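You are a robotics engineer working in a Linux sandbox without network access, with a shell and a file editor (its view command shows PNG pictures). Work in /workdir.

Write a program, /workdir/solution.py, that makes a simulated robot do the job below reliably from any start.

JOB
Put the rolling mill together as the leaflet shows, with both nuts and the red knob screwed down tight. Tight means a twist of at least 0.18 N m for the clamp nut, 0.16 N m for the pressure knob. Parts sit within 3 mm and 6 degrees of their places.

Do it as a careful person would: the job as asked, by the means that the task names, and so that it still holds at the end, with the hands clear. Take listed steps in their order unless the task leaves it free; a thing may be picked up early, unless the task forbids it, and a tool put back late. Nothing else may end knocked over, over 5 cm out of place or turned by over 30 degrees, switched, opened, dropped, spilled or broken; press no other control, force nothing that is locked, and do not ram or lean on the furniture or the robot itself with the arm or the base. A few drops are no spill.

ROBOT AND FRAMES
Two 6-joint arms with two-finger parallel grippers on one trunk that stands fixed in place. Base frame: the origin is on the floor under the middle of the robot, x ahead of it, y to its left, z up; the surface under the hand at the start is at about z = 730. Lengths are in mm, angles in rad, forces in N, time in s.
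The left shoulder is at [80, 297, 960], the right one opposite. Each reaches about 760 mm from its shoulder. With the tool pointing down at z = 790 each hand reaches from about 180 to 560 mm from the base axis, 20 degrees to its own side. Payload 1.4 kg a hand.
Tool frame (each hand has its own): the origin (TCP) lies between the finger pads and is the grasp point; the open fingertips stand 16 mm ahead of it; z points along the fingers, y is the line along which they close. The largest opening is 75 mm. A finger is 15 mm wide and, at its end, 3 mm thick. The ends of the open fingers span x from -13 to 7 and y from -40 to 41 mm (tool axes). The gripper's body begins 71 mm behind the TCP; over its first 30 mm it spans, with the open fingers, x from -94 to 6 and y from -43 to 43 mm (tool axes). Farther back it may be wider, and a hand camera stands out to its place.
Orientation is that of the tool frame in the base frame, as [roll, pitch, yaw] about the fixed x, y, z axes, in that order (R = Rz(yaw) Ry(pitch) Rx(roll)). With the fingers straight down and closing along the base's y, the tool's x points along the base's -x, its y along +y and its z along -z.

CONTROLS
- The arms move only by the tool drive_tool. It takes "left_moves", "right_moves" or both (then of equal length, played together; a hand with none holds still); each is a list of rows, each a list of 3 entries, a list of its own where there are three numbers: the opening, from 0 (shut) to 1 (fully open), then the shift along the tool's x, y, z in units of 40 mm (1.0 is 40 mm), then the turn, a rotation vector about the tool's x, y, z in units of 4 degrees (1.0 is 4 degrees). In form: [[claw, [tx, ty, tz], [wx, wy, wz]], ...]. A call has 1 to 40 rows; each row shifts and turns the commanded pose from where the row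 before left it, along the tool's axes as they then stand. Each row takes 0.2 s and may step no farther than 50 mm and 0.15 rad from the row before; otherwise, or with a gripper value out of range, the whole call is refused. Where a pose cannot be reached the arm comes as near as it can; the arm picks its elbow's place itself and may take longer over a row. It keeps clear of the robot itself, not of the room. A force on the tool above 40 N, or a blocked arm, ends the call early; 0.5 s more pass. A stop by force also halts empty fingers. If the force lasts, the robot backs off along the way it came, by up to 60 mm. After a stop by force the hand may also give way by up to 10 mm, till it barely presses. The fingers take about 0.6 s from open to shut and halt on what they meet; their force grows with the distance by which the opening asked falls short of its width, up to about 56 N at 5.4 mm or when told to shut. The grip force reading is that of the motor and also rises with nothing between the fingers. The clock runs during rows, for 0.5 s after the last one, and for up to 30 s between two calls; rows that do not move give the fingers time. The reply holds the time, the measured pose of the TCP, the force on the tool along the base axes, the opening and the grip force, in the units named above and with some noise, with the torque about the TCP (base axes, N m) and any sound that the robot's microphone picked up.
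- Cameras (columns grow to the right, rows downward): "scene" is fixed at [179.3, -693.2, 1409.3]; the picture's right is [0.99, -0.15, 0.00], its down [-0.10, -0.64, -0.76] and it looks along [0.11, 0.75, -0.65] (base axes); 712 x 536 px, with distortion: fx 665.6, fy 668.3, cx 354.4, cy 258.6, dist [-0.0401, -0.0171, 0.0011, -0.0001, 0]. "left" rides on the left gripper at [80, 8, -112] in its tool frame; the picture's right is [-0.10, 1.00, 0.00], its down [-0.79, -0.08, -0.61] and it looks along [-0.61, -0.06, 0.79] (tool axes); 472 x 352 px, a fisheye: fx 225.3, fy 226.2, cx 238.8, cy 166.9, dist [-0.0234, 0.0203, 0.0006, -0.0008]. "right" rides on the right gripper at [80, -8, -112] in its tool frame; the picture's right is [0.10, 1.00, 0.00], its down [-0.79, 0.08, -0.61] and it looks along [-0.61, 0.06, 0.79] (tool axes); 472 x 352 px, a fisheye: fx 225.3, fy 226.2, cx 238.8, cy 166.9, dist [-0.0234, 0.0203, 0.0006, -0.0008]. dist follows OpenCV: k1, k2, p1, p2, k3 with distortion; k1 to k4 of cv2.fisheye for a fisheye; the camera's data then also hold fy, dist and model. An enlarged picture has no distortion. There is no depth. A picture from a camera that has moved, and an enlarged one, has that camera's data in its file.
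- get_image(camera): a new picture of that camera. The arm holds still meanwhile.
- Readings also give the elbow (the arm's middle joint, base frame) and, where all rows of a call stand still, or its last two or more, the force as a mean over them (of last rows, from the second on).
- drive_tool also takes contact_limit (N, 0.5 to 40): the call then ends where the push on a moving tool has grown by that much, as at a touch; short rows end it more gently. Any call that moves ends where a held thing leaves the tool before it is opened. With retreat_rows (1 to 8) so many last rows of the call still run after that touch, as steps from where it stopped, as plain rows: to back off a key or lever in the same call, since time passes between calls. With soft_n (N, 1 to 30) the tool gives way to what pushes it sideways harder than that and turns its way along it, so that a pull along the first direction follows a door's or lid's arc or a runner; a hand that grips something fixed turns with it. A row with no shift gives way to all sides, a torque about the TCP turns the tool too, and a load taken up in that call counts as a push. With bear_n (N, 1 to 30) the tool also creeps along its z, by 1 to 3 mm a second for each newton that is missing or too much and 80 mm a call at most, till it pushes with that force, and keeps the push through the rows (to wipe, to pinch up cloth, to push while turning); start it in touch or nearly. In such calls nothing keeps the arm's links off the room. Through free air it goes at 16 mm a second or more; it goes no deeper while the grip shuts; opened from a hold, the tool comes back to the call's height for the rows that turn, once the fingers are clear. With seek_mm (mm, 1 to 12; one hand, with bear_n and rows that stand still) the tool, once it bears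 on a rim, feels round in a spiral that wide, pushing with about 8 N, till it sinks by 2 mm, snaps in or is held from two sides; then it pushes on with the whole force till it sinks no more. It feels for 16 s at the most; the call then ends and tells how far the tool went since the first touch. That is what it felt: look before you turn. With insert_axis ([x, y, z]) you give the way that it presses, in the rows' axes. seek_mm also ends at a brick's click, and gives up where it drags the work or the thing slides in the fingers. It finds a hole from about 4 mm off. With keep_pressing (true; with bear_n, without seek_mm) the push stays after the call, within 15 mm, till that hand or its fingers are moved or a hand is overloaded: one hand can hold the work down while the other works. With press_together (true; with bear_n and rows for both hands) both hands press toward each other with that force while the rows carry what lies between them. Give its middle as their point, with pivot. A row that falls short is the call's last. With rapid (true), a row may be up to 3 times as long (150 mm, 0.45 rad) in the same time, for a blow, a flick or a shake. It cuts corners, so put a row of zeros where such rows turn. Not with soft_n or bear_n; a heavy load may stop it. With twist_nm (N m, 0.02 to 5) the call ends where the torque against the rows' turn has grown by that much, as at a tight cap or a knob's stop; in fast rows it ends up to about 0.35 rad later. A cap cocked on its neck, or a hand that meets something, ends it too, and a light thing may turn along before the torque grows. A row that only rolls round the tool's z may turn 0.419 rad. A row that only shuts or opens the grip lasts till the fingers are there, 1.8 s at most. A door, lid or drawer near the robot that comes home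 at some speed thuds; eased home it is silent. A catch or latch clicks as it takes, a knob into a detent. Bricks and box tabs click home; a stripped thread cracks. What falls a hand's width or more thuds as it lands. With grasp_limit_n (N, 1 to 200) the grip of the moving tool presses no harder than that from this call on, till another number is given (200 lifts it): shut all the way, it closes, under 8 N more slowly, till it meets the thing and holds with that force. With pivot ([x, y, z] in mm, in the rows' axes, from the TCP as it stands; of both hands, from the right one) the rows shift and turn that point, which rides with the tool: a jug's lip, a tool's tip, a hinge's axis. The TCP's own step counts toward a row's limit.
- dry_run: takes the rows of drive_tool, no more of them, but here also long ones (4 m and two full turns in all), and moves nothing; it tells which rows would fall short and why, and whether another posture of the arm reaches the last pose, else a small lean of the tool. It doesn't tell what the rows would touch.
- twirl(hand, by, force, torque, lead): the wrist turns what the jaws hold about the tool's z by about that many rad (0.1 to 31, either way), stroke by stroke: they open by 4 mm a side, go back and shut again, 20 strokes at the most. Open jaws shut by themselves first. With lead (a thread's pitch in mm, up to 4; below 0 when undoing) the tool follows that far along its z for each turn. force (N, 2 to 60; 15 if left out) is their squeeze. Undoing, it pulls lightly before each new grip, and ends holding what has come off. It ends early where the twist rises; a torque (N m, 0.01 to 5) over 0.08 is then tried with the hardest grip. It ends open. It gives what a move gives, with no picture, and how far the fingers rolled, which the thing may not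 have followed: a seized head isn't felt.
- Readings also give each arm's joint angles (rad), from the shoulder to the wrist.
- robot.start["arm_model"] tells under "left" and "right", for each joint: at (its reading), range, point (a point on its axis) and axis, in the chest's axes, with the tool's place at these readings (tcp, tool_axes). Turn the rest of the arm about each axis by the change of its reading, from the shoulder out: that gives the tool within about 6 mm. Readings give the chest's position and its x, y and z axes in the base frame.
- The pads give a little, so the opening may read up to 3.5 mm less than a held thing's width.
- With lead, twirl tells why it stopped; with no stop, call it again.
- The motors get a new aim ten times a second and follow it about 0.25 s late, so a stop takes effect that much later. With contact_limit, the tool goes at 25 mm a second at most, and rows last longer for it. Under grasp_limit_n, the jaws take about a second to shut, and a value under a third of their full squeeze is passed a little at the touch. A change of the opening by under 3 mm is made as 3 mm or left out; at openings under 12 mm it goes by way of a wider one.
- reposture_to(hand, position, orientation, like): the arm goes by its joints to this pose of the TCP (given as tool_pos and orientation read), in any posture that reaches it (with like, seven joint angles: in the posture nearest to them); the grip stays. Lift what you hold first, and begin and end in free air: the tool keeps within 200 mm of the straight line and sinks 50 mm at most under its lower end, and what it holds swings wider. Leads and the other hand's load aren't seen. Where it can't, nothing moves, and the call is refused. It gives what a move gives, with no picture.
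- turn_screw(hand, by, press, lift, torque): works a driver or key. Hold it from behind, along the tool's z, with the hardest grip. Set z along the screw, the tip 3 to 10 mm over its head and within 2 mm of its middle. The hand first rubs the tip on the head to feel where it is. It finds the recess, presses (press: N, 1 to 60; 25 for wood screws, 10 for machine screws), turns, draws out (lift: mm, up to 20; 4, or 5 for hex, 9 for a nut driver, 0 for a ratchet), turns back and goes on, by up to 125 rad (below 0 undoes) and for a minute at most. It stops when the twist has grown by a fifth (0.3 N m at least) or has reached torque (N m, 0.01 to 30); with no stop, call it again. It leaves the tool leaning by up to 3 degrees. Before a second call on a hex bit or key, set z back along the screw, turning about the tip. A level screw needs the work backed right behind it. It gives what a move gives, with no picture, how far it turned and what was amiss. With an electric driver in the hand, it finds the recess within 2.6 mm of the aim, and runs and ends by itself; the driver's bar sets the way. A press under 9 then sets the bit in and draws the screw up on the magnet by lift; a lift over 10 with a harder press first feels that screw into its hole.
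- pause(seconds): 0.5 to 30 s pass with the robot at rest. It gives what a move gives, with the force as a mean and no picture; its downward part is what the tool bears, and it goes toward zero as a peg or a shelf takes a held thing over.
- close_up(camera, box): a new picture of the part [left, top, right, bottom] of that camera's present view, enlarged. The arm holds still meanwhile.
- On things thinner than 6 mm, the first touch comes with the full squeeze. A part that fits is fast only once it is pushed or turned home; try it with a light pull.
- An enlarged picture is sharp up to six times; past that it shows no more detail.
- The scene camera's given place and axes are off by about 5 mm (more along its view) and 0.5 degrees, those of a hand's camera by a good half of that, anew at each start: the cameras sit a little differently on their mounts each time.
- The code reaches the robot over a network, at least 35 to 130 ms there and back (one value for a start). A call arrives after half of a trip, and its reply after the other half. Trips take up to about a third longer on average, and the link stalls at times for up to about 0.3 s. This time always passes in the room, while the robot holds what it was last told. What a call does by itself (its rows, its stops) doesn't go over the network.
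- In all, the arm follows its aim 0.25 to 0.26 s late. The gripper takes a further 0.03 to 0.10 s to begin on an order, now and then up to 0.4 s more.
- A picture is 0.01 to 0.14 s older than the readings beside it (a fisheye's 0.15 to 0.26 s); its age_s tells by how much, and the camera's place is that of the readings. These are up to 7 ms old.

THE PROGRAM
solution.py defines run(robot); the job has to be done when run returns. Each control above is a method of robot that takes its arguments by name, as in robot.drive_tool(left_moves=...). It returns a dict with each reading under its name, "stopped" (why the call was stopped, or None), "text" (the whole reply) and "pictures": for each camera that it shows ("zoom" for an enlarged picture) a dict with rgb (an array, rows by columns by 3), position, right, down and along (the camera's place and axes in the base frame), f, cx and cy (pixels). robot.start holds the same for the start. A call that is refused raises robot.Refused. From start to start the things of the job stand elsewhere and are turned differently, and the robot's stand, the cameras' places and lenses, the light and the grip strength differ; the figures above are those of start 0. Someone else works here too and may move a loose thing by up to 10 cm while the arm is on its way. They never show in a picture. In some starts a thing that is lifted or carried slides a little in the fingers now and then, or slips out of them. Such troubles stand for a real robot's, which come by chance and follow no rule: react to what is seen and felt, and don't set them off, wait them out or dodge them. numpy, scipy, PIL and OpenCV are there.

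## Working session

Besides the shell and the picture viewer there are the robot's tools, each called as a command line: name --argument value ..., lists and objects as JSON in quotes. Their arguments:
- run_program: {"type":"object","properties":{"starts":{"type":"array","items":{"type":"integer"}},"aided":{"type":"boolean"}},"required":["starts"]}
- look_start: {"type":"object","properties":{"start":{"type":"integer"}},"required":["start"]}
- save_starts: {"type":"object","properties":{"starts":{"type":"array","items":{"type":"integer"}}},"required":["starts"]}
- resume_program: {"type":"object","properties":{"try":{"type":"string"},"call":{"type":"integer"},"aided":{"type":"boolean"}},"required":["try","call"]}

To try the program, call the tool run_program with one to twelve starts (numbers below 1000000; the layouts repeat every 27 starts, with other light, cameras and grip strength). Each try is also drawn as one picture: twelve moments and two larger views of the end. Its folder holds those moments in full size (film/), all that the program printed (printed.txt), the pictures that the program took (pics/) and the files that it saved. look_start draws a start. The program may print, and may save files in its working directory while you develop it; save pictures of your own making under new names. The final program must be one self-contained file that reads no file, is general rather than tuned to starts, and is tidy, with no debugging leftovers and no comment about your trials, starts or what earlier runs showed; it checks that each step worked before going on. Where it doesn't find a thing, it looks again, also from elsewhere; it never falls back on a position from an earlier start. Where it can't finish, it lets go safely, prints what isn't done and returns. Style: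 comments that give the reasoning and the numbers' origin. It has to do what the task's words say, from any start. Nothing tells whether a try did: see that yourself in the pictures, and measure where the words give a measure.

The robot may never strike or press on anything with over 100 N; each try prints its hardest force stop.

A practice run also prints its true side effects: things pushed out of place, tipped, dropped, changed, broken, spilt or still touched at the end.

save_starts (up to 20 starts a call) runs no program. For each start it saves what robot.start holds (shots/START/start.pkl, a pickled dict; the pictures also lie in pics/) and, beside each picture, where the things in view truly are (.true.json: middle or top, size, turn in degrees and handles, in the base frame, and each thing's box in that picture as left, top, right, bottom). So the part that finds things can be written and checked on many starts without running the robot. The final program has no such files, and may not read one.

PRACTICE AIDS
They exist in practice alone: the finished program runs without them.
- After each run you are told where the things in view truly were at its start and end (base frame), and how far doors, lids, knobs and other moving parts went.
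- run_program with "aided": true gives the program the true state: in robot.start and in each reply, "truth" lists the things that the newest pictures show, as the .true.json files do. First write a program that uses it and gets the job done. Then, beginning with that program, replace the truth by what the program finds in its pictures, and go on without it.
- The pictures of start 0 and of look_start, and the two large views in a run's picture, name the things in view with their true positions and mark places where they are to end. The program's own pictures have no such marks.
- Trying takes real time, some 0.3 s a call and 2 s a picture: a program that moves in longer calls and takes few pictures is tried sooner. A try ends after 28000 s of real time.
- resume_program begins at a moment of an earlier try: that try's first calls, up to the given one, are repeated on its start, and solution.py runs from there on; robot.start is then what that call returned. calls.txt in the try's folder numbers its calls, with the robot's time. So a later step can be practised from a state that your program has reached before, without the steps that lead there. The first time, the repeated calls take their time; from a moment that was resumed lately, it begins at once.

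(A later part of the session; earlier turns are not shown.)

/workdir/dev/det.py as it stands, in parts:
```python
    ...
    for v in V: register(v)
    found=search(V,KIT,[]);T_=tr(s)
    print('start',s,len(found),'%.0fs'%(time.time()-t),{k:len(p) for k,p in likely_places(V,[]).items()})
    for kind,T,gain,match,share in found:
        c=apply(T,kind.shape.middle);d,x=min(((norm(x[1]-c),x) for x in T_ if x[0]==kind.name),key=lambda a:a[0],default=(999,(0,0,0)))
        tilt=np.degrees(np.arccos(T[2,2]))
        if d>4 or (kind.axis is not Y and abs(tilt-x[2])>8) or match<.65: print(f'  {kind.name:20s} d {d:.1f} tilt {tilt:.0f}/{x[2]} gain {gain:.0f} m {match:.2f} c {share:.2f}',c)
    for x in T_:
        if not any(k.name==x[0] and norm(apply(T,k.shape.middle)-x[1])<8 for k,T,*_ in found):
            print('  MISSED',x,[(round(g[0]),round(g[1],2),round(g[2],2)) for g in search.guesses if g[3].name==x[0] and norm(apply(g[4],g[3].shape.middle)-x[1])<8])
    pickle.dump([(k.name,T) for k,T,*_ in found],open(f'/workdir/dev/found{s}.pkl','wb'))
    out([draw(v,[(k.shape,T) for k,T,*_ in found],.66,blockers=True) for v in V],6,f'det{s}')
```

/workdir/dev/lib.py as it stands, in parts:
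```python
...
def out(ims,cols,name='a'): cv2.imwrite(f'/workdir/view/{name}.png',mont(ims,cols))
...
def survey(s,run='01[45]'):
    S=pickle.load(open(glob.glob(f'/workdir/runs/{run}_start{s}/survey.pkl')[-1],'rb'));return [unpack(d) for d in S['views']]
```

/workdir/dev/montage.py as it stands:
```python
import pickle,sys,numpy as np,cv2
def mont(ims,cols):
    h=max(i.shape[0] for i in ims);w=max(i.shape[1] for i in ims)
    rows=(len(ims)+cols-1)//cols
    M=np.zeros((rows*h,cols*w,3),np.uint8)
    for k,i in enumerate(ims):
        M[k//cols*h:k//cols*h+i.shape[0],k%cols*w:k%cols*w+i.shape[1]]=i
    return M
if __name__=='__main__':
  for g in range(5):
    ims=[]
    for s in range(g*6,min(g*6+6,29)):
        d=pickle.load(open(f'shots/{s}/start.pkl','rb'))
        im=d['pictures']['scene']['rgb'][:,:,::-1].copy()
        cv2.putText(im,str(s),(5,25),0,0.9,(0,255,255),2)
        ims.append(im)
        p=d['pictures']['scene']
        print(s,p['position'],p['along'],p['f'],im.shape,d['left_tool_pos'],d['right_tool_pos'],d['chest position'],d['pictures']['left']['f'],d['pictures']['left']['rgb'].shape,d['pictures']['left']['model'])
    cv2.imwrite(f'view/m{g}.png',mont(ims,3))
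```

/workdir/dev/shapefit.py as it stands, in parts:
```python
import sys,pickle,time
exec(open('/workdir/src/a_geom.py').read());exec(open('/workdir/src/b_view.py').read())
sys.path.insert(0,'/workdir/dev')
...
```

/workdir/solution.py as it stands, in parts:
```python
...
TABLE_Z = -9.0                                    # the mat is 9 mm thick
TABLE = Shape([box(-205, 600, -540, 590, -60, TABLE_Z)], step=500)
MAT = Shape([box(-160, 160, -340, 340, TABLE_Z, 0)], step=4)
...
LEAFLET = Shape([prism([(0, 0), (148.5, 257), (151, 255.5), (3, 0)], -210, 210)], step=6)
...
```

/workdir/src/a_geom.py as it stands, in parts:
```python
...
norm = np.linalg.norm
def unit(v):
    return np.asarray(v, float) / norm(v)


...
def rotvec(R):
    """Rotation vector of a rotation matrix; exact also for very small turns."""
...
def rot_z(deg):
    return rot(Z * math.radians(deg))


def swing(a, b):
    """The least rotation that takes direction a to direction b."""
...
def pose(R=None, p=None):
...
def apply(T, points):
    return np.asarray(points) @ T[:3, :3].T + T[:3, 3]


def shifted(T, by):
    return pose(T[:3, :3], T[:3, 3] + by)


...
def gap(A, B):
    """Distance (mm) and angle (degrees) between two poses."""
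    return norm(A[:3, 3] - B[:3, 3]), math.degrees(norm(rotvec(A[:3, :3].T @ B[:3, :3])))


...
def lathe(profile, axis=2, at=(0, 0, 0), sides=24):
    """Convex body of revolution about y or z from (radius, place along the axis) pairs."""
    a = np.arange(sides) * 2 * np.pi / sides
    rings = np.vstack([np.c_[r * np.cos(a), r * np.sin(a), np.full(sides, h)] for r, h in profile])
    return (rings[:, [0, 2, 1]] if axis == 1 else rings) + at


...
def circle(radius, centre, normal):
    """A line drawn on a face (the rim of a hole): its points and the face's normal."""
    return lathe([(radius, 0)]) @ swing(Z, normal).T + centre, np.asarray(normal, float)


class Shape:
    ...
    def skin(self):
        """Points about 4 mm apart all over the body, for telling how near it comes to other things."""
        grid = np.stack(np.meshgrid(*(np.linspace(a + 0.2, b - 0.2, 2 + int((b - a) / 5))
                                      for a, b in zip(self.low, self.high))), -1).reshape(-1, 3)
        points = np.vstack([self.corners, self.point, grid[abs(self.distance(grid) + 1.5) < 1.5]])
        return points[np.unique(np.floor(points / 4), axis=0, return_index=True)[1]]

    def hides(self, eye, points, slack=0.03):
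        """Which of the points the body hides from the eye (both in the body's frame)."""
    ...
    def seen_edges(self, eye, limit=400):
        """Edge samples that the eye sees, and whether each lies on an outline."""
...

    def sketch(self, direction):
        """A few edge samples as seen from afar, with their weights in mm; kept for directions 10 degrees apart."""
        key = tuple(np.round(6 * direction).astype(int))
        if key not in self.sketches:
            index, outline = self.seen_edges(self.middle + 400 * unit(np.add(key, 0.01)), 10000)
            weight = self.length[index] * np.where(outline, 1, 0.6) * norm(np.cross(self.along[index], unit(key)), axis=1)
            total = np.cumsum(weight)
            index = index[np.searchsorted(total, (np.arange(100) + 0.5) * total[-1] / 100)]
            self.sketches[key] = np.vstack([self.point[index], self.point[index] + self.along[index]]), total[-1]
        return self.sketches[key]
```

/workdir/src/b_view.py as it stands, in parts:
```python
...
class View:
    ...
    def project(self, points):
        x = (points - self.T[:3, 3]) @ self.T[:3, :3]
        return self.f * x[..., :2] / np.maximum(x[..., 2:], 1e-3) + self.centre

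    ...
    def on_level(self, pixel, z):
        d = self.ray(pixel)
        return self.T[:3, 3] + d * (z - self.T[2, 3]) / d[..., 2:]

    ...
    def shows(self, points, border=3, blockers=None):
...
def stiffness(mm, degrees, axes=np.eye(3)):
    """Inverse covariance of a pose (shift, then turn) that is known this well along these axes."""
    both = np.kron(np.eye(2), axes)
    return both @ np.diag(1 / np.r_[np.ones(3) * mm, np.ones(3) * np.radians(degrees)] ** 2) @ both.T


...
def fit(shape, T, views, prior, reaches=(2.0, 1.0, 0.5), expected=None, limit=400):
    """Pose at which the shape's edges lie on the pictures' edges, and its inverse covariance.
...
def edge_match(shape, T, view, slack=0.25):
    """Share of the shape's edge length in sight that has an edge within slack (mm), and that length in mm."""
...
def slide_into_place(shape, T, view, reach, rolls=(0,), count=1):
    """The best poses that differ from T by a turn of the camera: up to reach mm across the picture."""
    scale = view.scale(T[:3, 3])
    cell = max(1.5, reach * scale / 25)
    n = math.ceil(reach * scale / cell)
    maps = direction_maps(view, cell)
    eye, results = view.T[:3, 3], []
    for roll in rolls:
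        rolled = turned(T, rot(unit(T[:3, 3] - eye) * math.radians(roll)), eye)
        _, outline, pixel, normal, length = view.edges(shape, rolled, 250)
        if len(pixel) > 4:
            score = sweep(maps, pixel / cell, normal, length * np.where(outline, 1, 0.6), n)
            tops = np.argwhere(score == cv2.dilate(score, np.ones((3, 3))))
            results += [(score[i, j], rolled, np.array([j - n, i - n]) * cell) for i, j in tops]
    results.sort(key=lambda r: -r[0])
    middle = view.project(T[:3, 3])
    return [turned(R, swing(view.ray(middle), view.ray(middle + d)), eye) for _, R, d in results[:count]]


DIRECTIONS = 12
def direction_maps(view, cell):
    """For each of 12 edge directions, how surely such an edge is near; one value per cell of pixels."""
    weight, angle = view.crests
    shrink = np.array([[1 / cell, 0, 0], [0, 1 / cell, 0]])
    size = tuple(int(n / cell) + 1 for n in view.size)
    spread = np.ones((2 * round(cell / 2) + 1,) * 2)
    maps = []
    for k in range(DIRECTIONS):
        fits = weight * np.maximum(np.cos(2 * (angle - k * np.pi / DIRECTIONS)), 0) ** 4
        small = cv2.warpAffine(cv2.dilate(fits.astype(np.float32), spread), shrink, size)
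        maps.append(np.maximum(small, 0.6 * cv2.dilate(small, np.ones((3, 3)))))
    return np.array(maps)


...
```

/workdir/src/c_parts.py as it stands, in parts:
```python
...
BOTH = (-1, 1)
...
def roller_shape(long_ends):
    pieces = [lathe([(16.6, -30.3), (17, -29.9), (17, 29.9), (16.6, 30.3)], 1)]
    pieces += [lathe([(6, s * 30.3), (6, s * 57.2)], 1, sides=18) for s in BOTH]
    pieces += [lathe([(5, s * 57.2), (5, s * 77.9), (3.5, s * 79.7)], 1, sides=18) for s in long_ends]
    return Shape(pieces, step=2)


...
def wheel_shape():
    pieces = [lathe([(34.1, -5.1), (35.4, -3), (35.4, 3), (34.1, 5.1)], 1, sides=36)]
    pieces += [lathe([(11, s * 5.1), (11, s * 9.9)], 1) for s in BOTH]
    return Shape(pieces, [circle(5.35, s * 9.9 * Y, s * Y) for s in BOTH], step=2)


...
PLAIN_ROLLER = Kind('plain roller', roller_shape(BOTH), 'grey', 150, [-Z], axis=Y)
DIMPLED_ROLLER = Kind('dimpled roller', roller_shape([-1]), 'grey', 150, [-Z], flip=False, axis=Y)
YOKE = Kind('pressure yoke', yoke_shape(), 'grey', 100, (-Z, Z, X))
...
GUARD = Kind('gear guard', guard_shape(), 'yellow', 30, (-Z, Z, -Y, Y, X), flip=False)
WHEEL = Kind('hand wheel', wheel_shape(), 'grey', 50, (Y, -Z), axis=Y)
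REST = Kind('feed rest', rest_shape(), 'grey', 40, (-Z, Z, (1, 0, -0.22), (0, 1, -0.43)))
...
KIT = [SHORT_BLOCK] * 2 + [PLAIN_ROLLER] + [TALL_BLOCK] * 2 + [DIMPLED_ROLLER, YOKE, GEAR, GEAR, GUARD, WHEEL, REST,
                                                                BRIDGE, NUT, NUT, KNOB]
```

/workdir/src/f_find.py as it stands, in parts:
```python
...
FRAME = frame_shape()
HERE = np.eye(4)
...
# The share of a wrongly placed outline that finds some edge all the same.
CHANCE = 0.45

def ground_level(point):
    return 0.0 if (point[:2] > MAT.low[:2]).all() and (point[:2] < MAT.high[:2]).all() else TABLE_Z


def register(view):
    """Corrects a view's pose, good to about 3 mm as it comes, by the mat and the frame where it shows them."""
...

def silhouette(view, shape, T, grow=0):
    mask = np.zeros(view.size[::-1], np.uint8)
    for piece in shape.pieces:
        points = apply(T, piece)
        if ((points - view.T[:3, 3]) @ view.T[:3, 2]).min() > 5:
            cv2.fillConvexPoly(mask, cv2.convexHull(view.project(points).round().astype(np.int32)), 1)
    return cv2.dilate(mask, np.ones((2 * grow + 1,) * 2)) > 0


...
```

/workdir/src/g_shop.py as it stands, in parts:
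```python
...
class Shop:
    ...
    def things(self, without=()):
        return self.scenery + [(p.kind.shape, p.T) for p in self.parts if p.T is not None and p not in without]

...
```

View /workdir/view/a.png

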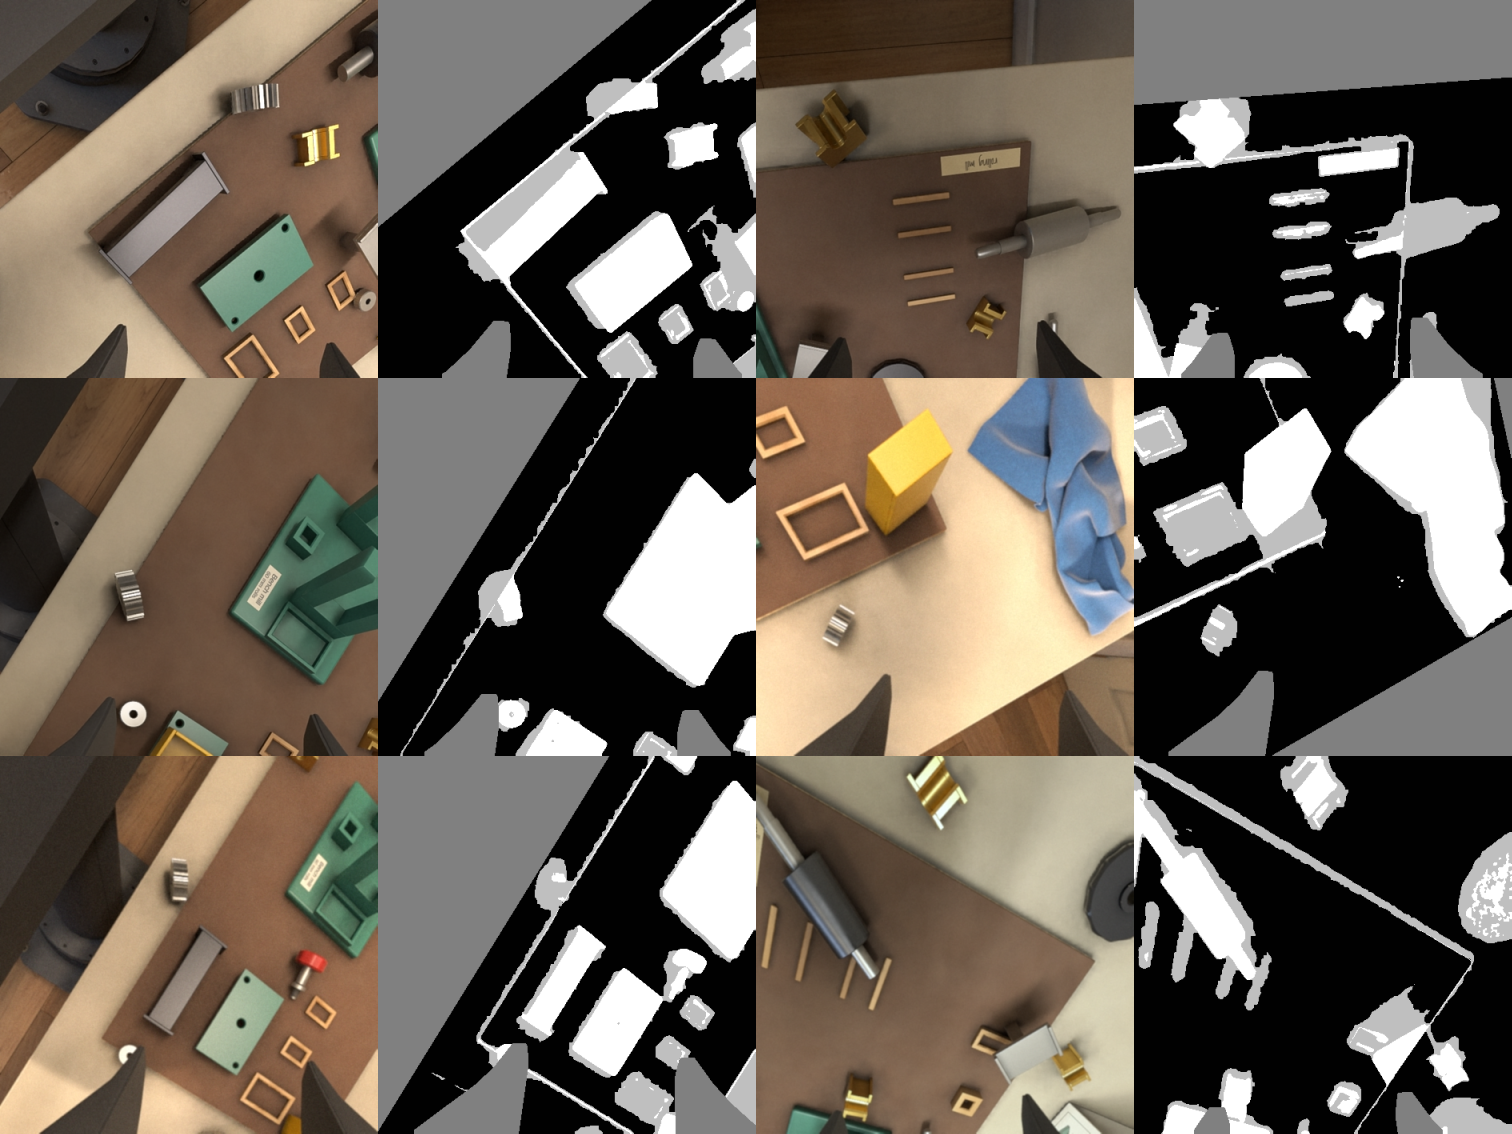

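```bash
cd /workdir && python - <<'E'
s=open('src/f_find.py').read()
s=s[:s.index('def silhouette')]+'''def silhouette(view, pieces, T=HERE, grow=0):
    mask = np.zeros(view.size[::-1], np.uint8)
    for piece in pieces:
        points = apply(T, piece)
        points = points[(points - view.T[:3, 3]) @ view.T[:3, 2] > 5]
        if len(points):
            cv2.fillConvexPoly(mask, cv2.convexHull((8 * view.project(points)).round().astype(np.int32)), 1, shift=3)
    return grown(mask, grow)


def grown(mask, pixels):
    disc = cv2.getStructuringElement(cv2.MORPH_ELLIPSE, (2 * round(abs(pixels)) + 1,) * 2)
    return (cv2.dilate if pixels > 0 else cv2.erode)(mask.astype(np.uint8), disc) > 0


def weigh_pixels(view, known):
    """Maps, one for each colour of part, from 1 (such a part is here) to -1 (none is), 0 where it cannot be told.

    Bare ground is a wide smooth stretch with the tint of the table or the mat.  Tints are logs of
    red over green and green over blue; the limits come from pictures of the parts and the ground."""
    x, y, _ = np.moveaxis(view.on_level(np.stack(np.meshgrid(*map(np.arange, view.size)), -1), TABLE_Z), -1, 0)
    scale = view.scale(view.on_level(view.size / 2, 0))
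    usable = (x > TABLE.low[0] + 8) & (x < 400) & (y > TABLE.low[1] + 8) & (y < TABLE.high[1] - 40)
    for shape, T in view.blockers + known:
        usable &= ~silhouette(view, shape.pieces, T, 2 + scale)
    logs = np.log(cv2.GaussianBlur(view.rgb.astype(np.float32), (0, 0), 1.2) + 8)
    warm, yellow = logs[..., 0] - logs[..., 1], logs[..., 1] - logs[..., 2]
    tinted = dict(red=warm > 0.62, yellow=(yellow > 0.45) & (warm <= 0.62), green=(warm < -0.05) & (yellow > warm + 0.15))
    cloth = (warm < -0.14) & (yellow < -0.25)
    on_mat, frame = silhouette(view, MAT.pieces[:1]), silhouette(view, FRAME.pieces, grow=2 * scale)
    plain = usable & ~frame & ~cloth & ~np.any(list(tinted.values()), 0)
    warm, yellow = warm - 0.16 * on_mat, yellow - 0.05 * on_mat
    usual = [np.median(tint[plain]) for tint in (warm, yellow)] if plain.any() else (0.1, 0.18)
    odd = np.hypot(warm - usual[0], 0.7 * (yellow - usual[1])) > 0.11
    smooth = (np.sqrt(cv2.blur(sum(g * g for g in view.slopes).mean(2), (3, 3))) < 0.016) & ~odd
    _, labels, stats, _ = cv2.connectedComponentsWithStats(smooth.astype(np.uint8), connectivity=4)
    ground = grown(smooth & (stats[labels, cv2.CC_STAT_AREA] > (42 * scale) ** 2), 2) & ~odd
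    ground |= cloth | frame & tinted['green']
    # Shadows, steel that mirrors the ground, and whatever is seen at the nests or the mat's rim are doubtful.
    rim = grown(on_mat, 3 * scale) & ~grown(on_mat, -3 * scale)
    fixed = silhouette(view, MAT.pieces[1:] + [MAT.lines[0][0]], grow=2 * scale) | rim | frame
    grey = np.where(fixed, 0, np.where(odd & (warm < usual[0]), 1, 0.4))
    view.evidence = {}
    for colour in ('red', 'yellow', 'green', 'grey'):
        # Brass shines white in places, and most of the knob is steel.
        chance = grey * dict(grey=1, red=1, yellow=0.3, green=0)[colour]
        for other, mask in tinted.items():
            chance = np.where(mask, 1 if other == colour else -0.3 if other == 'yellow' else -1, chance)
        view.evidence[colour] = (np.where(ground, -1, chance) * usable).astype(np.float32)
    view.evidence['knob head'] = (tinted['red'] & usable).astype(np.float32)


def look_up(view, image, points):
    pixel = view.project(points).astype(np.float32)
    return cv2.remap(image, pixel, None, cv2.INTER_NEAREST)


def likely_places(views, colour):
    """Places on the table, at least 15 mm apart, where the views show something of a colour."""
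    grid = np.stack(np.meshgrid(np.arange(-200, 400, 4.0), np.arange(-540, 560, 4.0), [10], indexing='ij'), -1)[:, :, 0]
    total = count = 0
    for view in views:
        shown = view.evidence['knob head' if colour == 'red' else colour]
        blurred = cv2.GaussianBlur(np.maximum(shown, 0), (0, 0), 5 * view.scale(view.on_level(view.size / 2, 0)))
        seen = look_up(view, (view.evidence[colour] != 0).astype(np.float32), grid)
        total, count = total + look_up(view, blurred, grid), count + seen
    density, places = total / np.maximum(count, 1), []
    while density.max() > (0.22 if colour == 'grey' else 0.35):
        places.append(grid[np.unravel_index(density.argmax(), density.shape)])
        density[norm(grid - places[-1], axis=2) < 15] = 0
    return places


def best_lies(kind, place, view, reach, lies=None, count=3):
    """Tries every way of lying within reach (mm) of a place: the best poses, each with its gain."""
    eye, scale = view.T[:3, 3], view.scale(place)
    cell = max(2, round(1.6 * scale))
    if cell not in view.maps:
        view.maps[cell] = direction_maps(view, cell)
    n = math.ceil(reach * scale / cell)
    pad = n + math.ceil(1.5 * kind.shape.radius * scale / cell) + 2
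    corner = np.round(view.project(place) / cell).astype(int) - pad
    cut, size = np.array([[1, 0, -corner[0]], [0, 1, -corner[1]]], float), (2 * pad + 1,) * 2
    maps = [cv2.warpAffine(m - CHANCE - 0.1, cut, size) for m in view.maps[cell]]
    maps.append(cv2.warpAffine(view.evidence[kind.colour], cut * [1 / cell, 1 / cell, 1], size))
    windows = np.lib.stride_tricks.sliding_window_view(np.array(maps), (2 * n + 1, 2 * n + 1), (1, 2))
    results = []
    for lie in kind.lies if lies is None else lies:
        T = shifted(lie, [*(place - lie[:3, :3] @ kind.shape.middle)[:2], ground_level(place)])
        points, length, area = kind.shape.sketch(unit(eye - T[:3, 3]) @ T[:3, :3])
        pixel, ahead, inner = np.split(view.project(apply(T, points)), 3)
        way = ahead - pixel
        k = np.round(np.arctan2(way[:, 0], -way[:, 1]) * DIRECTIONS / np.pi).astype(int) % DIRECTIONS
        u, v = np.clip(np.round(np.array([pixel, inner]) / cell).astype(int) - corner - n, 0, 2 * (pad - n)).T
        gain = length * windows[k, v[:, 0], u[:, 0]].mean(0) + area * AREA_WORTH * windows[-1, v[:, 1], u[:, 1]].mean(0)
        i, j = np.unravel_index(gain.argmax(), gain.shape)
        results.append((gain[i, j], T, (np.array([j, i]) - n) * cell))
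    best = []
    for gain, T, step in sorted(results, key=lambda r: -r[0])[:count]:
        centre = apply(T, kind.shape.middle)
        best.append((gain, shifted(T, view.on_level(view.project(centre) + step, centre[2]) - centre)))
    return best


def coverage(view, shape, T):
    """Share of a shape that a view shows."""
    return view.shows(apply(T, shape.skin[::len(shape.skin) // 30])).mean()


def judge(kind, T, views):
    """How well a pose explains views that may each be a few mm off: match of its edges, and gain."""
    rows = []
    for view in views:
        own = (slide_into_place(kind.shape, T, view, 4) or [T])[0]
        own = fit(kind.shape, own, [view], stiffness(2, 1), (1.5, 1), limit=120)[0]
        match, length = edge_match(kind.shape, own, view, 0.6)
        area = view.evidence[kind.colour][silhouette(view, kind.shape.pieces, own)].sum() / view.scale(T[:3, 3]) ** 2
        rows.append((match, length + 1e-6, (match - CHANCE) * length + area * AREA_WORTH, coverage(view, kind.shape, own)))
    match, length, gain, shown = np.array(rows).T
    return np.average(match, weights=length), gain.sum() / np.maximum(shown, 0.5).sum()


def steadiness(kind, T):
    """Prior for a part that lies on the table: at about its height, and leaning a little at most."""
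    return stiffness([8, 8, 5], [12, 12, 20])


def search(views, kinds, known):
    """Poses of loose parts of these kinds (each listed as often as it is wanted) among known things."""
    for view in views:
        weigh_pixels(view, known)
    places, guesses = {colour: likely_places(views, colour) for colour in {kind.colour for kind in kinds}}, []
    for kind in dict.fromkeys(kinds):
        reach, tried, rough, taken = 10 + 0.4 * kind.shape.radius, [], [], []
        for place in places[kind.colour]:
            if all(norm(place - other) > 0.8 * reach for other in tried):
                tried.append(place)
                ring = lathe([(kind.shape.radius, 10)], at=place, sides=12)
                ranked = sorted(views, key=lambda v: norm(v.project(place) - v.size / 2) / 2000 - v.shows(ring).mean())
                for view in ranked[:2]:
                    if view.shows(place[None])[0]:
                        rough += [(*found, view) for found in best_lies(kind, place, view, reach)]
        for _, T, source in sorted(rough, key=lambda r: -r[0]):
            if len(taken) == 8 + 6 * kinds.count(kind):
                break
            if all(max(np.divide(kind.gap(T, other), (6, 25))) > 1 for other in taken):
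                taken.append(T)
                shares = np.array([coverage(view, kind.shape, T) for view in views])
                good = [views[k] for k in np.argsort(-shares)[:3] if shares[k] >= 0.6 * shares.max()]
                T = fit(kind.shape, T, [source], stiffness([8, 8, 3], 12), (3, 2, 1.2), limit=120)[0]
                both = fit(kind.shape, T, good, stiffness(8, 15), (4, 3, 2), limit=120)[0]
                guesses.append(max(((*judge(kind, U, good)[::-1], kind, U) for U in (T, both)), key=lambda g: g[0]))
    found, wanted = [], list(kinds)
    for gain, match, kind, T in sorted(guesses, key=lambda g: -g[0]):
        if kind in wanted and match > 0.4 and gain > 25 and all(overlap(kind, T, *other[:2]) < 0.45 for other in found):
            wanted.remove(kind)
            found.append((kind, T, gain, match))
    search.guesses = guesses
    return found


def overlap(a, A, b, B):
    """How much of the smaller of two parts the other covers, seen from above."""
    outlines = [cv2.convexHull(apply(T, kind.shape.hull)[:, :2].astype(np.float32)) for kind, T in ((a, A), (b, B))]
    return cv2.intersectConvexConvex(*outlines)[0] / min(map(cv2.contourArea, outlines))


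def find_leaflet(views):
    """The card stands behind the mat: bare table just outside its foot and sides, none just inside."""
    up = np.array([0.5, 0, 0.866])
    inside = np.array([6 * up + y * Y for y in np.linspace(-200, 200, 30)]
                      + [h * up + s * 205 * Y for h in range(10, 80, 10) for s in BOTH])
    outside = np.where(abs(inside[:, 1:2]) > 202, inside * [0, 1.07, 0] - 5 * X, inside * Y - 7 * X)
    feet = np.array([(x, y, TABLE_Z) for x in range(170, 350, 4) for y in range(-120, 120, 4)])
    for view in views:
        weigh_pixels(view, [])
    best = (-np.inf, None)
    for yaw in range(-24, 25, 2):
        score = 0
        for view in views:
            bare = np.where(view.evidence['green'] == -1, 1, -1 * (view.evidence['grey'] != 0)).astype(np.float32)
            for sign, points in ((-1, inside), (1, outside)):
                score = score + sign * look_up(view, bare, feet[:, None] + points @ rot_z(yaw).T).sum(1)
        best = max(best, (score.max(), pose(rot_z(yaw), feet[score.argmax()])), key=lambda b: b[0])
    return fit(LEAFLET, best[1], views, stiffness([4, 4, 0.1], [0.01, 0.01, 1]), (4, 2))[0]
'''
s=s.replace("CHANCE = 0.45","CHANCE = 0.35\n# A guess gains 1 for each mm of edge that it explains, and this for each square mm of its colour.\nAREA_WORTH = 0.1")
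open('src/f_find.py','w').write(s)
s=open('src/a_geom.py').read()
s=s[:s.index('    def sketch')]+'''    def sketch(self, direction):
        """The look from afar, kept for directions 10 degrees apart: points on edges, the same a step along
        their edges and points spread over the outline's area; then that edge length and that area."""
        key = tuple(np.round(6 * direction).astype(int))
        if key not in self.sketches:
            sight = unit(np.add(key, 0.01))
            eye = self.middle + 400 * sight
            index, outline = self.seen_edges(eye, 10000)
            total = np.cumsum(self.length[index] * np.where(outline, 1, 0.6) * norm(np.cross(self.along[index], sight), axis=1))
            index = index[np.searchsorted(total, (np.arange(80) + 0.5) * total[-1] / 80)]
            across = np.linspace(-self.radius, self.radius, 30)
            grid = self.middle + np.array([(a, b, 0) for a in across for b in across]) @ swing(Z, sight).T
            grid = grid[self.hides(eye, 2 * grid - eye)]
            inner = grid[np.linspace(0, len(grid) - 1, 80).astype(int)]
            self.sketches[key] = (np.vstack([self.point[index], self.point[index] + self.along[index], inner]),
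                                  total[-1], len(grid) * (across[1] - across[0]) ** 2)
        return self.sketches[key]
'''
open('src/a_geom.py','w').write(s)
s=open('dev/det.py').read()
s=s.replace("found=search(V,KIT,[])","Lf=find_leaflet(V);found=search(V,KIT,[(LEAFLET,Lf)])").replace("{k:len(p) for k,p in likely_places(V,[]).items()}","[len(likely_places(V,c)) for c in ('red','yellow','green','grey')],Lf[:3,3],rotvec(Lf[:3,:3])*57").replace(",match,share in",",match in").replace(" c {share:.2f}","").replace("match<.65","match<.5").replace("if d>4 ","if d>6 ")
s=s.replace("[(round(g[0]),round(g[1],2),round(g[2],2)) for g in search.guesses if g[3].name==x[0] and norm(apply(g[4],g[3].shape.middle)-x[1])<8]","['%.0f/%.2f'%g[:2] for g in search.guesses if g[2].name==x[0] and norm(apply(g[3],g[2].shape.middle)-x[1])<10]").replace("-x[1])<8 for k","-x[1])<10 for k").replace("[(k.shape,T) for k,T,*_ in found]","[(k.shape,T) for k,T,*_ in found]+[(LEAFLET,Lf)]")
open('dev/det.py','w').write(s)
E
cd dev; export OMP_NUM_THREADS=1 OPENBLAS_NUM_THREADS=1; python det.py 9 3 > o1.txt 2>&1 & python det.py 0 17 > o2.txt 2>&1; wait; cat o1.txt o2.txt
```

```text
start 9 16 67s [2, 71, 25, 254] [258.65 -34.51  -8.91] [ 0.  -0.   3.9]
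  gear guard           d 6.8 tilt 91/90 gain 957 m 0.78 [150.79 -96.5    8.54]
  plain roller         d 233.4 tilt 6/0 gain 508 m 0.62 [-125.03  -45.94   18.37]
  dimpled roller       d 231.5 tilt 9/0 gain 404 m 0.63 [-13.74 169.53  21.32]
  steel gear           d 0.8 tilt 2/0 gain 75 m 0.45 [ 74.4  -73.33  16.93]
  MISSED ('plain roller', array([-19., 162.,  17.]), 0, 40.0) ['404/0.57', '412/0.57', '273/0.38']
  MISSED ('dimpled roller', array([-124.,  -34.,   17.]), 0, 87.0) ['485/0.65', '499/0.66']
start 3 15 64s [2, 52, 28, 230] [256.29  34.65  -9.  ] [ 0.   -0.    1.07]
  bridge plate         d 6.1 tilt 5/0 gain 933 m 0.72 [ -35.3  -253.01   11.95]
  tall bearing block   d 5.6 tilt 11/25 gain 227 m 0.62 [-180.91  158.81   10.37]
  steel gear           d 1.7 tilt 4/0 gain 122 m 0.47 [81.47 29.04 18.61]
  MISSED ('clamp nut', array([-163., -228.,    2.]), 53, 83.0) []
start 0 15 74s [6, 96, 28, 374] [220.46  26.6   -8.96] [-0.   -0.   -0.63]
  tall bearing block   d 9.4 tilt 88/90 gain 239 m 0.62 [121.63 352.42  -3.67]
  steel gear           d 3.9 tilt 1/0 gain 114 m 0.48 [-173.6  -160.91   10.74]
  steel gear           d 3.1 tilt 2/0 gain 111 m 0.48 [  14.66 -383.83   10.94]
  clamp nut            d 9.6 tilt 6/0 gain 103 m 0.67 [-118.06 -347.33   -2.36]
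  MISSED ('gear guard', array([ 118., -311.,   50.]), 0, -78.0) []
start 17 15 65s [3, 66, 15, 241] [238.76 -42.44  -8.99] [0.   0.   6.75]
  steel gear           d 6.7 tilt 3/0 gain 140 m 0.53 [168.16 -10.4   13.87]
  MISSED ('bridge plate', array([ -35., -247.,   13.]), 0, -90.0) ['376/0.67', '170/0.40']
```

```bash
cd /workdir/dev && cat > t2.py <<'E'
from lib import *
from det import tr
import collections
K={k.name:k for k in KIT};ims=[];st=collections.defaultdict(list)
for s in (0,3,9,17):
    V=survey(s)
    for v in V: register(v)
    Lf=find_leaflet(V)
    for v in V: weigh_pixels(v,[(LEAFLET,Lf)])
    for n,T in pickle.load(open(f'found{s}.pkl','rb')):
        if s==9 and 'roller' in n: continue
        for v in V:
            if coverage(v,K[n].shape,T)>.9:
                L=np.log(cv2.blur(v.rgb,(3,3))+8.);on=silhouette(v,MAT.pieces[:1]);g=v.evidence['yellow']==-1;g&=v.evidence['green']==-1;g&=~silhouette(v,FRAME.pieces)
                F=np.dstack([L[...,0]-L[...,1],L[...,1]-L[...,2],L[...,1]]);ref=np.median((F-on[...,None]*[.16,.05,-.6])[g],0)
                st[n].append(np.median(F[grown(silhouette(v,K[n].shape.pieces[:1],T),-2)],0)-ref)
    if s in(0,3):
        grid=np.stack(np.meshgrid(np.arange(400,-200,-1.5),np.arange(560,-540,-1.5),[10],indexing='ij'),-1)[:,:,0]
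        tot=sum(look_up(v,v.rgb.astype(np.float32)*(v.evidence['grey']!=0)[...,None],grid) for v in V)/np.maximum(1,sum(look_up(v,(v.evidence['grey']!=0).astype(np.float32),grid) for v in V))[...,None]
        im=np.ascontiguousarray(tot[:,:,::-1].astype(np.uint8))
        for c,col in(('grey',(255,255,0)),('yellow',(0,0,255))):
            for p in likely_places(V,c): cv2.circle(im,(int((560-p[1])/1.5),int((400-p[0])/1.5)),2,col,-1)
        ims.append(im)
for n,r in st.items(): print(n,len(r),np.percentile(r,10,axis=0),np.median(r,0),np.percentile(r,90,axis=0))
out(ims,2)
E
OMP_NUM_THREADS=1 python t2.py
```

```text
bridge plate 6 [-0.34 -0.07 -0.05] [-0.29 -0.06 -0.  ] [-0.23 -0.04  0.07]
pressure yoke 6 [-0.06 -0.16 -0.6 ] [-0.06 -0.15 -0.34] [-0.05 -0.14 -0.19]
plain roller 8 [-0.02 -0.06 -0.5 ] [-0.02 -0.04 -0.42] [ 0.   -0.02 -0.3 ]
feed rest 11 [-0.11 -0.17 -0.  ] [-0.06 -0.11  0.31] [-0.03 -0.07  0.37]
dimpled roller 9 [-0.03 -0.11 -1.03] [-0.03 -0.1  -0.92] [-0.02 -0.08 -0.85]
tall bearing block 29 [ 0.11  0.41 -0.82] [ 0.17  0.51 -0.4 ] [ 0.3   0.65 -0.  ]
hand wheel 9 [-0.05 -0.15 -1.01] [-0.03 -0.14 -0.9 ] [-0.02 -0.12 -0.61]
short bearing block 24 [ 0.08  0.31 -0.64] [ 0.16  0.49 -0.39] [ 0.21  0.57 -0.16]
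pressure knob 11 [ 0.7  -0.05 -1.18] [ 0.85 -0.01 -1.02] [ 0.99  0.01 -0.97]
steel gear 22 [-0.04 -0.08 -0.68] [-0.03 -0.05 -0.53] [-0.01 -0.03 -0.46]
clamp nut 29 [-0.11 -0.16 -0.12] [-0.05 -0.09  0.12] [-0.03 -0.06  0.44]
gear guard 6 [ 0.12  0.51 -0.58] [ 0.14  1.02 -0.05] [0.22 1.14 0.2 ]
```

View /workdir/view/a.png

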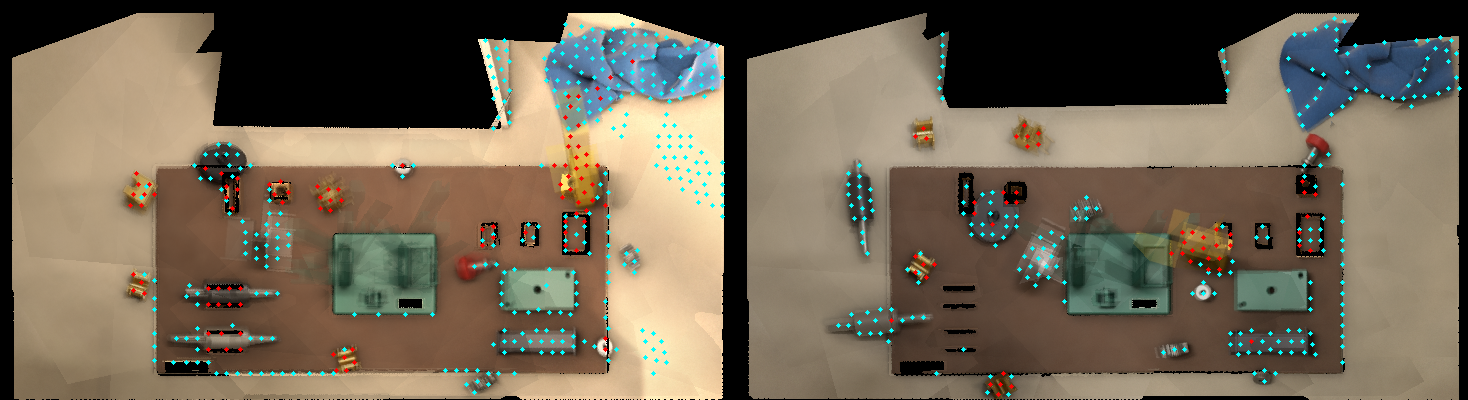

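```bash
cd /workdir && python - <<'E'
s=open('src/f_find.py').read()
a=s.index("    logs = np.log(cv2");b=s.index("def look_up")
s=s[:a]+'''    red, green, blue = np.moveaxis(np.log(cv2.GaussianBlur(view.rgb.astype(np.float32), (0, 0), 1.2) + 8), -1, 0)
    on_mat, frame = silhouette(view, MAT.pieces[:1]), silhouette(view, FRAME.pieces, grow=2 * scale)
    tones = np.array([red - green, green - blue, green])
    as_table = tones - on_mat * np.float32([0.16, 0.05, -0.6])[:, None, None]
    plain = usable & ~frame & (abs(as_table[0] - 0.1) < 0.15) & (abs(as_table[1] - 0.17) < 0.15)
    usual = np.median(as_table[:, plain], 1) if plain.sum() > 2000 else np.array([0.1, 0.17, 5.1])
    warm, yellow, bright = tones - usual[:, None, None]
    tinted = dict(red=warm > 0.5, yellow=(yellow > 0.28) & (warm <= 0.5), green=(warm < -0.17) & (yellow > warm + 0.08))
    cloth = grown((yellow < -0.3) & (warm < -0.1), 1.5 * scale)
    unlike = as_table - usual[:, None, None]
    odd = (np.hypot(unlike[0], 0.7 * unlike[1]) > 0.11) & (on_mat | (red < math.log(250)))
    smooth = (np.sqrt(cv2.blur(sum(g * g for g in view.slopes).mean(2), (3, 3))) < 0.016) & ~odd
    _, labels, stats, _ = cv2.connectedComponentsWithStats(smooth.astype(np.uint8), connectivity=4)
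    ground = grown(smooth & (stats[labels, cv2.CC_STAT_AREA] > (42 * scale) ** 2), 2) & ~odd
    ground |= cloth | frame & tinted['green']
    # Shadows, steel that mirrors the ground, and whatever is seen at the nests or the mat's rim are doubtful.
    rim = grown(on_mat, 3 * scale) & ~grown(on_mat, -3 * scale)
    nests = silhouette(view, MAT.pieces[1:] + [MAT.lines[0][0]], grow=2 * scale)
    tinted['yellow'] &= ~nests | (yellow > 0.45)
    grey = np.where(nests | rim | frame, 0.1, np.where(odd & (unlike[0] < 0), 1, 0.4))
    # Brass shines white in places, and most of the knob is steel.
    shares = dict(grey=1, dark=np.where(bright < -0.68, 1.4, 0.6), red=1, yellow=0.3, green=0)
    view.evidence = dict(usable=usable, head=tinted['red'] & usable)
    for colour, share in shares.items():
        chance = grey * share
        for other, mask in tinted.items():
            chance = np.where(mask, 1 if other == colour else -0.3 if other == 'yellow' else -1, chance)
        view.evidence[colour] = np.where(ground, -1, chance) * usable
    view.evidence = {name: image.astype(np.float32) for name, image in view.evidence.items()}


'''+s[b:]
s=s.replace("'knob head' if","'head' if").replace('''        seen = look_up(view, (view.evidence[colour] != 0).astype(np.float32), grid)
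        total, count = total + look_up(view, blurred, grid), count + seen''','''        total, count = total + look_up(view, blurred, grid), count + look_up(view, view.evidence['usable'], grid)''')
s=s.replace("(0.22 if colour == 'grey' else 0.35)","(0.24 if colour == 'grey' else 0.35)").replace("1.5 * kind.shape.radius * scale","2 * kind.shape.radius * scale")
s=s.replace("-1 * (view.evidence['grey'] != 0)","-view.evidence['usable']")
s=s.replace('''    outlines = [cv2''','''    if a.colour != b.colour and {a.colour, b.colour} <= {'yellow', 'green'}:
        return 0.0
    outlines = [cv2''')
a=s.index("def steadiness");b=s.index("def search")
s=s[:a]+s[b:]
open('src/f_find.py','w').write(s)
s=open('src/c_parts.py').read()
s=s.replace("roller_shape([-1]), 'grey'","roller_shape([-1]), 'dark'").replace("wheel_shape(), 'grey'","wheel_shape(), 'dark'")
open('src/c_parts.py','w').write(s)
E
cd dev; export OMP_NUM_THREADS=1 OPENBLAS_NUM_THREADS=1; python -m cProfile -o prof det.py 0 > o1.txt 2>&1 & python det.py 9 > o2.txt 2>&1; wait; cat o1.txt o2.txt; python -c "
import pstats;pstats.Stats('prof').sort_stats('cumtime').print_stats(22)" | cut -c1-130 | tail -24
```

```text
start 0 16 65s [6, 41, 24, 150] [220.46  26.6   -8.96] [-0.   -0.   -0.63]
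  hand wheel           d 2.3 tilt 93/79 gain 274 m 0.47 [156.89 226.92   8.2 ]
  tall bearing block   d 9.4 tilt 88/90 gain 231 m 0.62 [121.63 352.42  -3.67]
  steel gear           d 4.3 tilt 1/0 gain 114 m 0.47 [-173.85 -160.58   10.84]
  steel gear           d 3.1 tilt 3/0 gain 111 m 0.48 [  14.65 -383.82   10.88]
  clamp nut            d 9.7 tilt 6/0 gain 99 m 0.67 [-118.06 -347.32   -2.39]
start 9 16 59s [2, 53, 25, 164] [258.65 -34.51  -8.91] [ 0.  -0.   3.9]
  gear guard           d 6.7 tilt 91/90 gain 957 m 0.78 [150.74 -96.52   8.62]
    520/1    0.004    0.000   67.235   67.235 {built-in method builtins.exec}
        1    0.001    0.001   67.235   67.235 det.py:1(<module>)
        1    0.056    0.056   59.527   59.527 /workdir/src/f_find.py:155(search)
55305/31353    0.020    0.000   35.113    0.001 {built-in method builtins.max}
      510    0.002    0.000   35.081    0.069 /workdir/src/f_find.py:179(<genexpr>)
      340    0.118    0.000   35.080    0.103 /workdir/src/f_find.py:142(judge)
     1014    0.077    0.000   29.905    0.029 /workdir/src/b_view.py:172(slide_into_place)
     1032   21.319    0.021   28.036    0.027 /workdir/src/b_view.py:194(direction_maps)
     1108    5.609    0.005   17.694    0.016 /workdir/src/f_find.py:106(best_lies)
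     1355    0.490    0.000    7.748    0.006 /workdir/src/b_view.py:129(fit)
    49566    2.250    0.000    5.526    0.000 /workdir/src/a_geom.py:178(hides)
     6455    0.281    0.000    5.238    0.001 /workdir/src/b_view.py:69(edges)
    26788    5.034    0.000    5.034    0.000 {warpAffine}
        1    1.084    1.084    4.012    4.012 /workdir/src/f_find.py:197(find_leaflet)
   135030    3.713    0.000    3.713    0.000 /workdir/src/b_view.py:44(project)
     8607    0.328    0.000    3.694    0.000 /workdir/src/a_geom.py:194(seen_edges)
   588172    3.451    0.000    3.451    0.000 {method 'reduce' of 'numpy.ufunc' objects}
    70661    0.556    0.000    3.426    0.000 /workdir/src/a_geom.py:204(sketch)
   166332    0.085    0.000    3.139    0.000 {method 'mean' of 'numpy.ndarray' objects}
    22393    0.414    0.000    3.056    0.000 /workdir/src/b_view.py:60(shows)
     1224    0.003    0.000    2.452    0.002 /workdir/src/f_find.py:86(look_up)
```

```bash
cd /workdir && python - <<'E'
s=open('src/b_view.py').read()
s=s.replace("    cell = max(1.5, reach * scale / 25)\n","    cell = max(2, round(reach * scale / 25))\n")
s=s.replace('''    weight, angle = view.crests
    shrink''','''    if cell in view.maps:
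        return view.maps[cell]
    weight, angle = view.crests
    shrink''')
s=s.replace("np.maximum(np.cos(2 * (angle - k * np.pi / DIRECTIONS)), 0) ** 4","np.square(np.square(np.maximum(np.cos(2 * (angle - k * math.pi / DIRECTIONS)), 0)))")
s=s.replace("    return np.array(maps)\n","    return view.maps.setdefault(cell, np.array(maps))\n")
open('src/b_view.py','w').write(s)
s=open('src/f_find.py').read()
s=s.replace('''    if cell not in view.maps:
        view.maps[cell] = direction_maps(view, cell)
''','')
s=s.replace('''    cut, size = np.array([[1, 0, -corner[0]], [0, 1, -corner[1]]], float), (2 * pad + 1,) * 2
    maps = [cv2.warpAffine(m - CHANCE - 0.1, cut, size) for m in view.maps[cell]]
    maps.append(cv2.warpAffine(view.evidence[kind.colour], cut * [1 / cell, 1 / cell, 1], size))
    windows = np.lib.stride_tricks.sliding_window_view(np.array(maps), (2 * n + 1, 2 * n + 1), (1, 2))
''','''    areas = view.evidence[kind.colour][::cell, ::cell]
    whole = np.concatenate([direction_maps(view, cell)[:, :len(areas), :areas.shape[1]] - CHANCE - 0.1, areas[None]])
    maps = np.zeros((len(whole), 2 * pad + 1, 2 * pad + 1), np.float32)
    (u0, v0), (u1, v1) = np.maximum(corner, 0), np.minimum(corner + 2 * pad + 1, areas.shape[::-1])
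    maps[:, v0 - corner[1]:v1 - corner[1], u0 - corner[0]:u1 - corner[0]] = whole[:, v0:v1, u0:u1]
    windows = np.lib.stride_tricks.sliding_window_view(maps, (2 * n + 1, 2 * n + 1), (1, 2))
''')
open('src/f_find.py','w').write(s)
E
cd dev; export OMP_NUM_THREADS=1 OPENBLAS_NUM_THREADS=1; python det.py 3 8 14 16 > o1.txt 2>&1 & python det.py 17 18 21 > o2.txt 2>&1; wait; cat o1.txt o2.txt
```

```text
start 3 15 28s [2, 37, 25, 128] [256.36  39.02  -8.95] [-0.  -0.   1.1]
  pressure yoke        d 6.0 tilt 2/0 gain 664 m 0.79 [-114.03 -249.42   18.1 ]
  tall bearing block   d 6.6 tilt 9/25 gain 230 m 0.64 [-181.44  159.19    8.82]
  MISSED ('clamp nut', array([-163., -228.,    2.]), 53, 83.0) []
start 8 16 26s [2, 37, 26, 145] [237.84 -28.91  -8.98] [-0.   0.  -2.4]
  feed rest            d 7.4 tilt 6/0 gain 184 m 0.60 [115.43 228.    28.57]
  pressure knob        d 7.0 tilt 72/73 gain 182 m 0.59 [ 160.85 -375.8     4.04]
  clamp nut            d 210.3 tilt 92/0 gain 61 m 0.45 [   5.25 -139.94   12.46]
  MISSED ('clamp nut', array([ 169., -302.,    3.]), 90, -87.0) ['28/0.43']
start 14 15 27s [2, 49, 26, 165] [220.46  40.23  -9.01] [ 0.    0.   -1.76]
  pressure knob        d 6.6 tilt 77/90 gain 124 m 0.44 [ 164.93 -227.82    3.69]
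  MISSED ('clamp nut', array([ 163., -180.,    2.]), 54, 131.0) []
start 16 16 25s [3, 32, 26, 149] [236.82  42.83  -8.98] [ 0.    0.   -3.15]
  dimpled roller       d 4.4 tilt 8/0 gain 265 m 0.46 [-43.43 212.78  19.64]
start 17 16 28s [2, 49, 12, 146] [239.08 -41.17  -8.91] [ 0.   -0.    7.09]
start 18 15 24s [2, 47, 27, 139] [262.79   3.59  -8.91] [-0.   -0.   -5.86]
  MISSED ('steel gear', array([196., 153.,  -2.]), 90, -158.0) []
start 21 16 24s [2, 39, 26, 139] [264.66 -13.32  -8.95] [ 0.   -0.   -7.28]
  pressure yoke        d 7.3 tilt 6/0 gain 636 m 0.78 [-118.36 -247.19    9.33]
  short bearing block  d 6.8 tilt 1/0 gain 235 m 0.64 [ -15.37 -162.21   11.05]
  pressure knob        d 6.6 tilt 73/72 gain 216 m 0.62 [  93.17 -223.97    7.01]
  clamp nut            d 9.1 tilt 7/0 gain 93 m 0.67 [-114.8  -379.98  -11.02]
```

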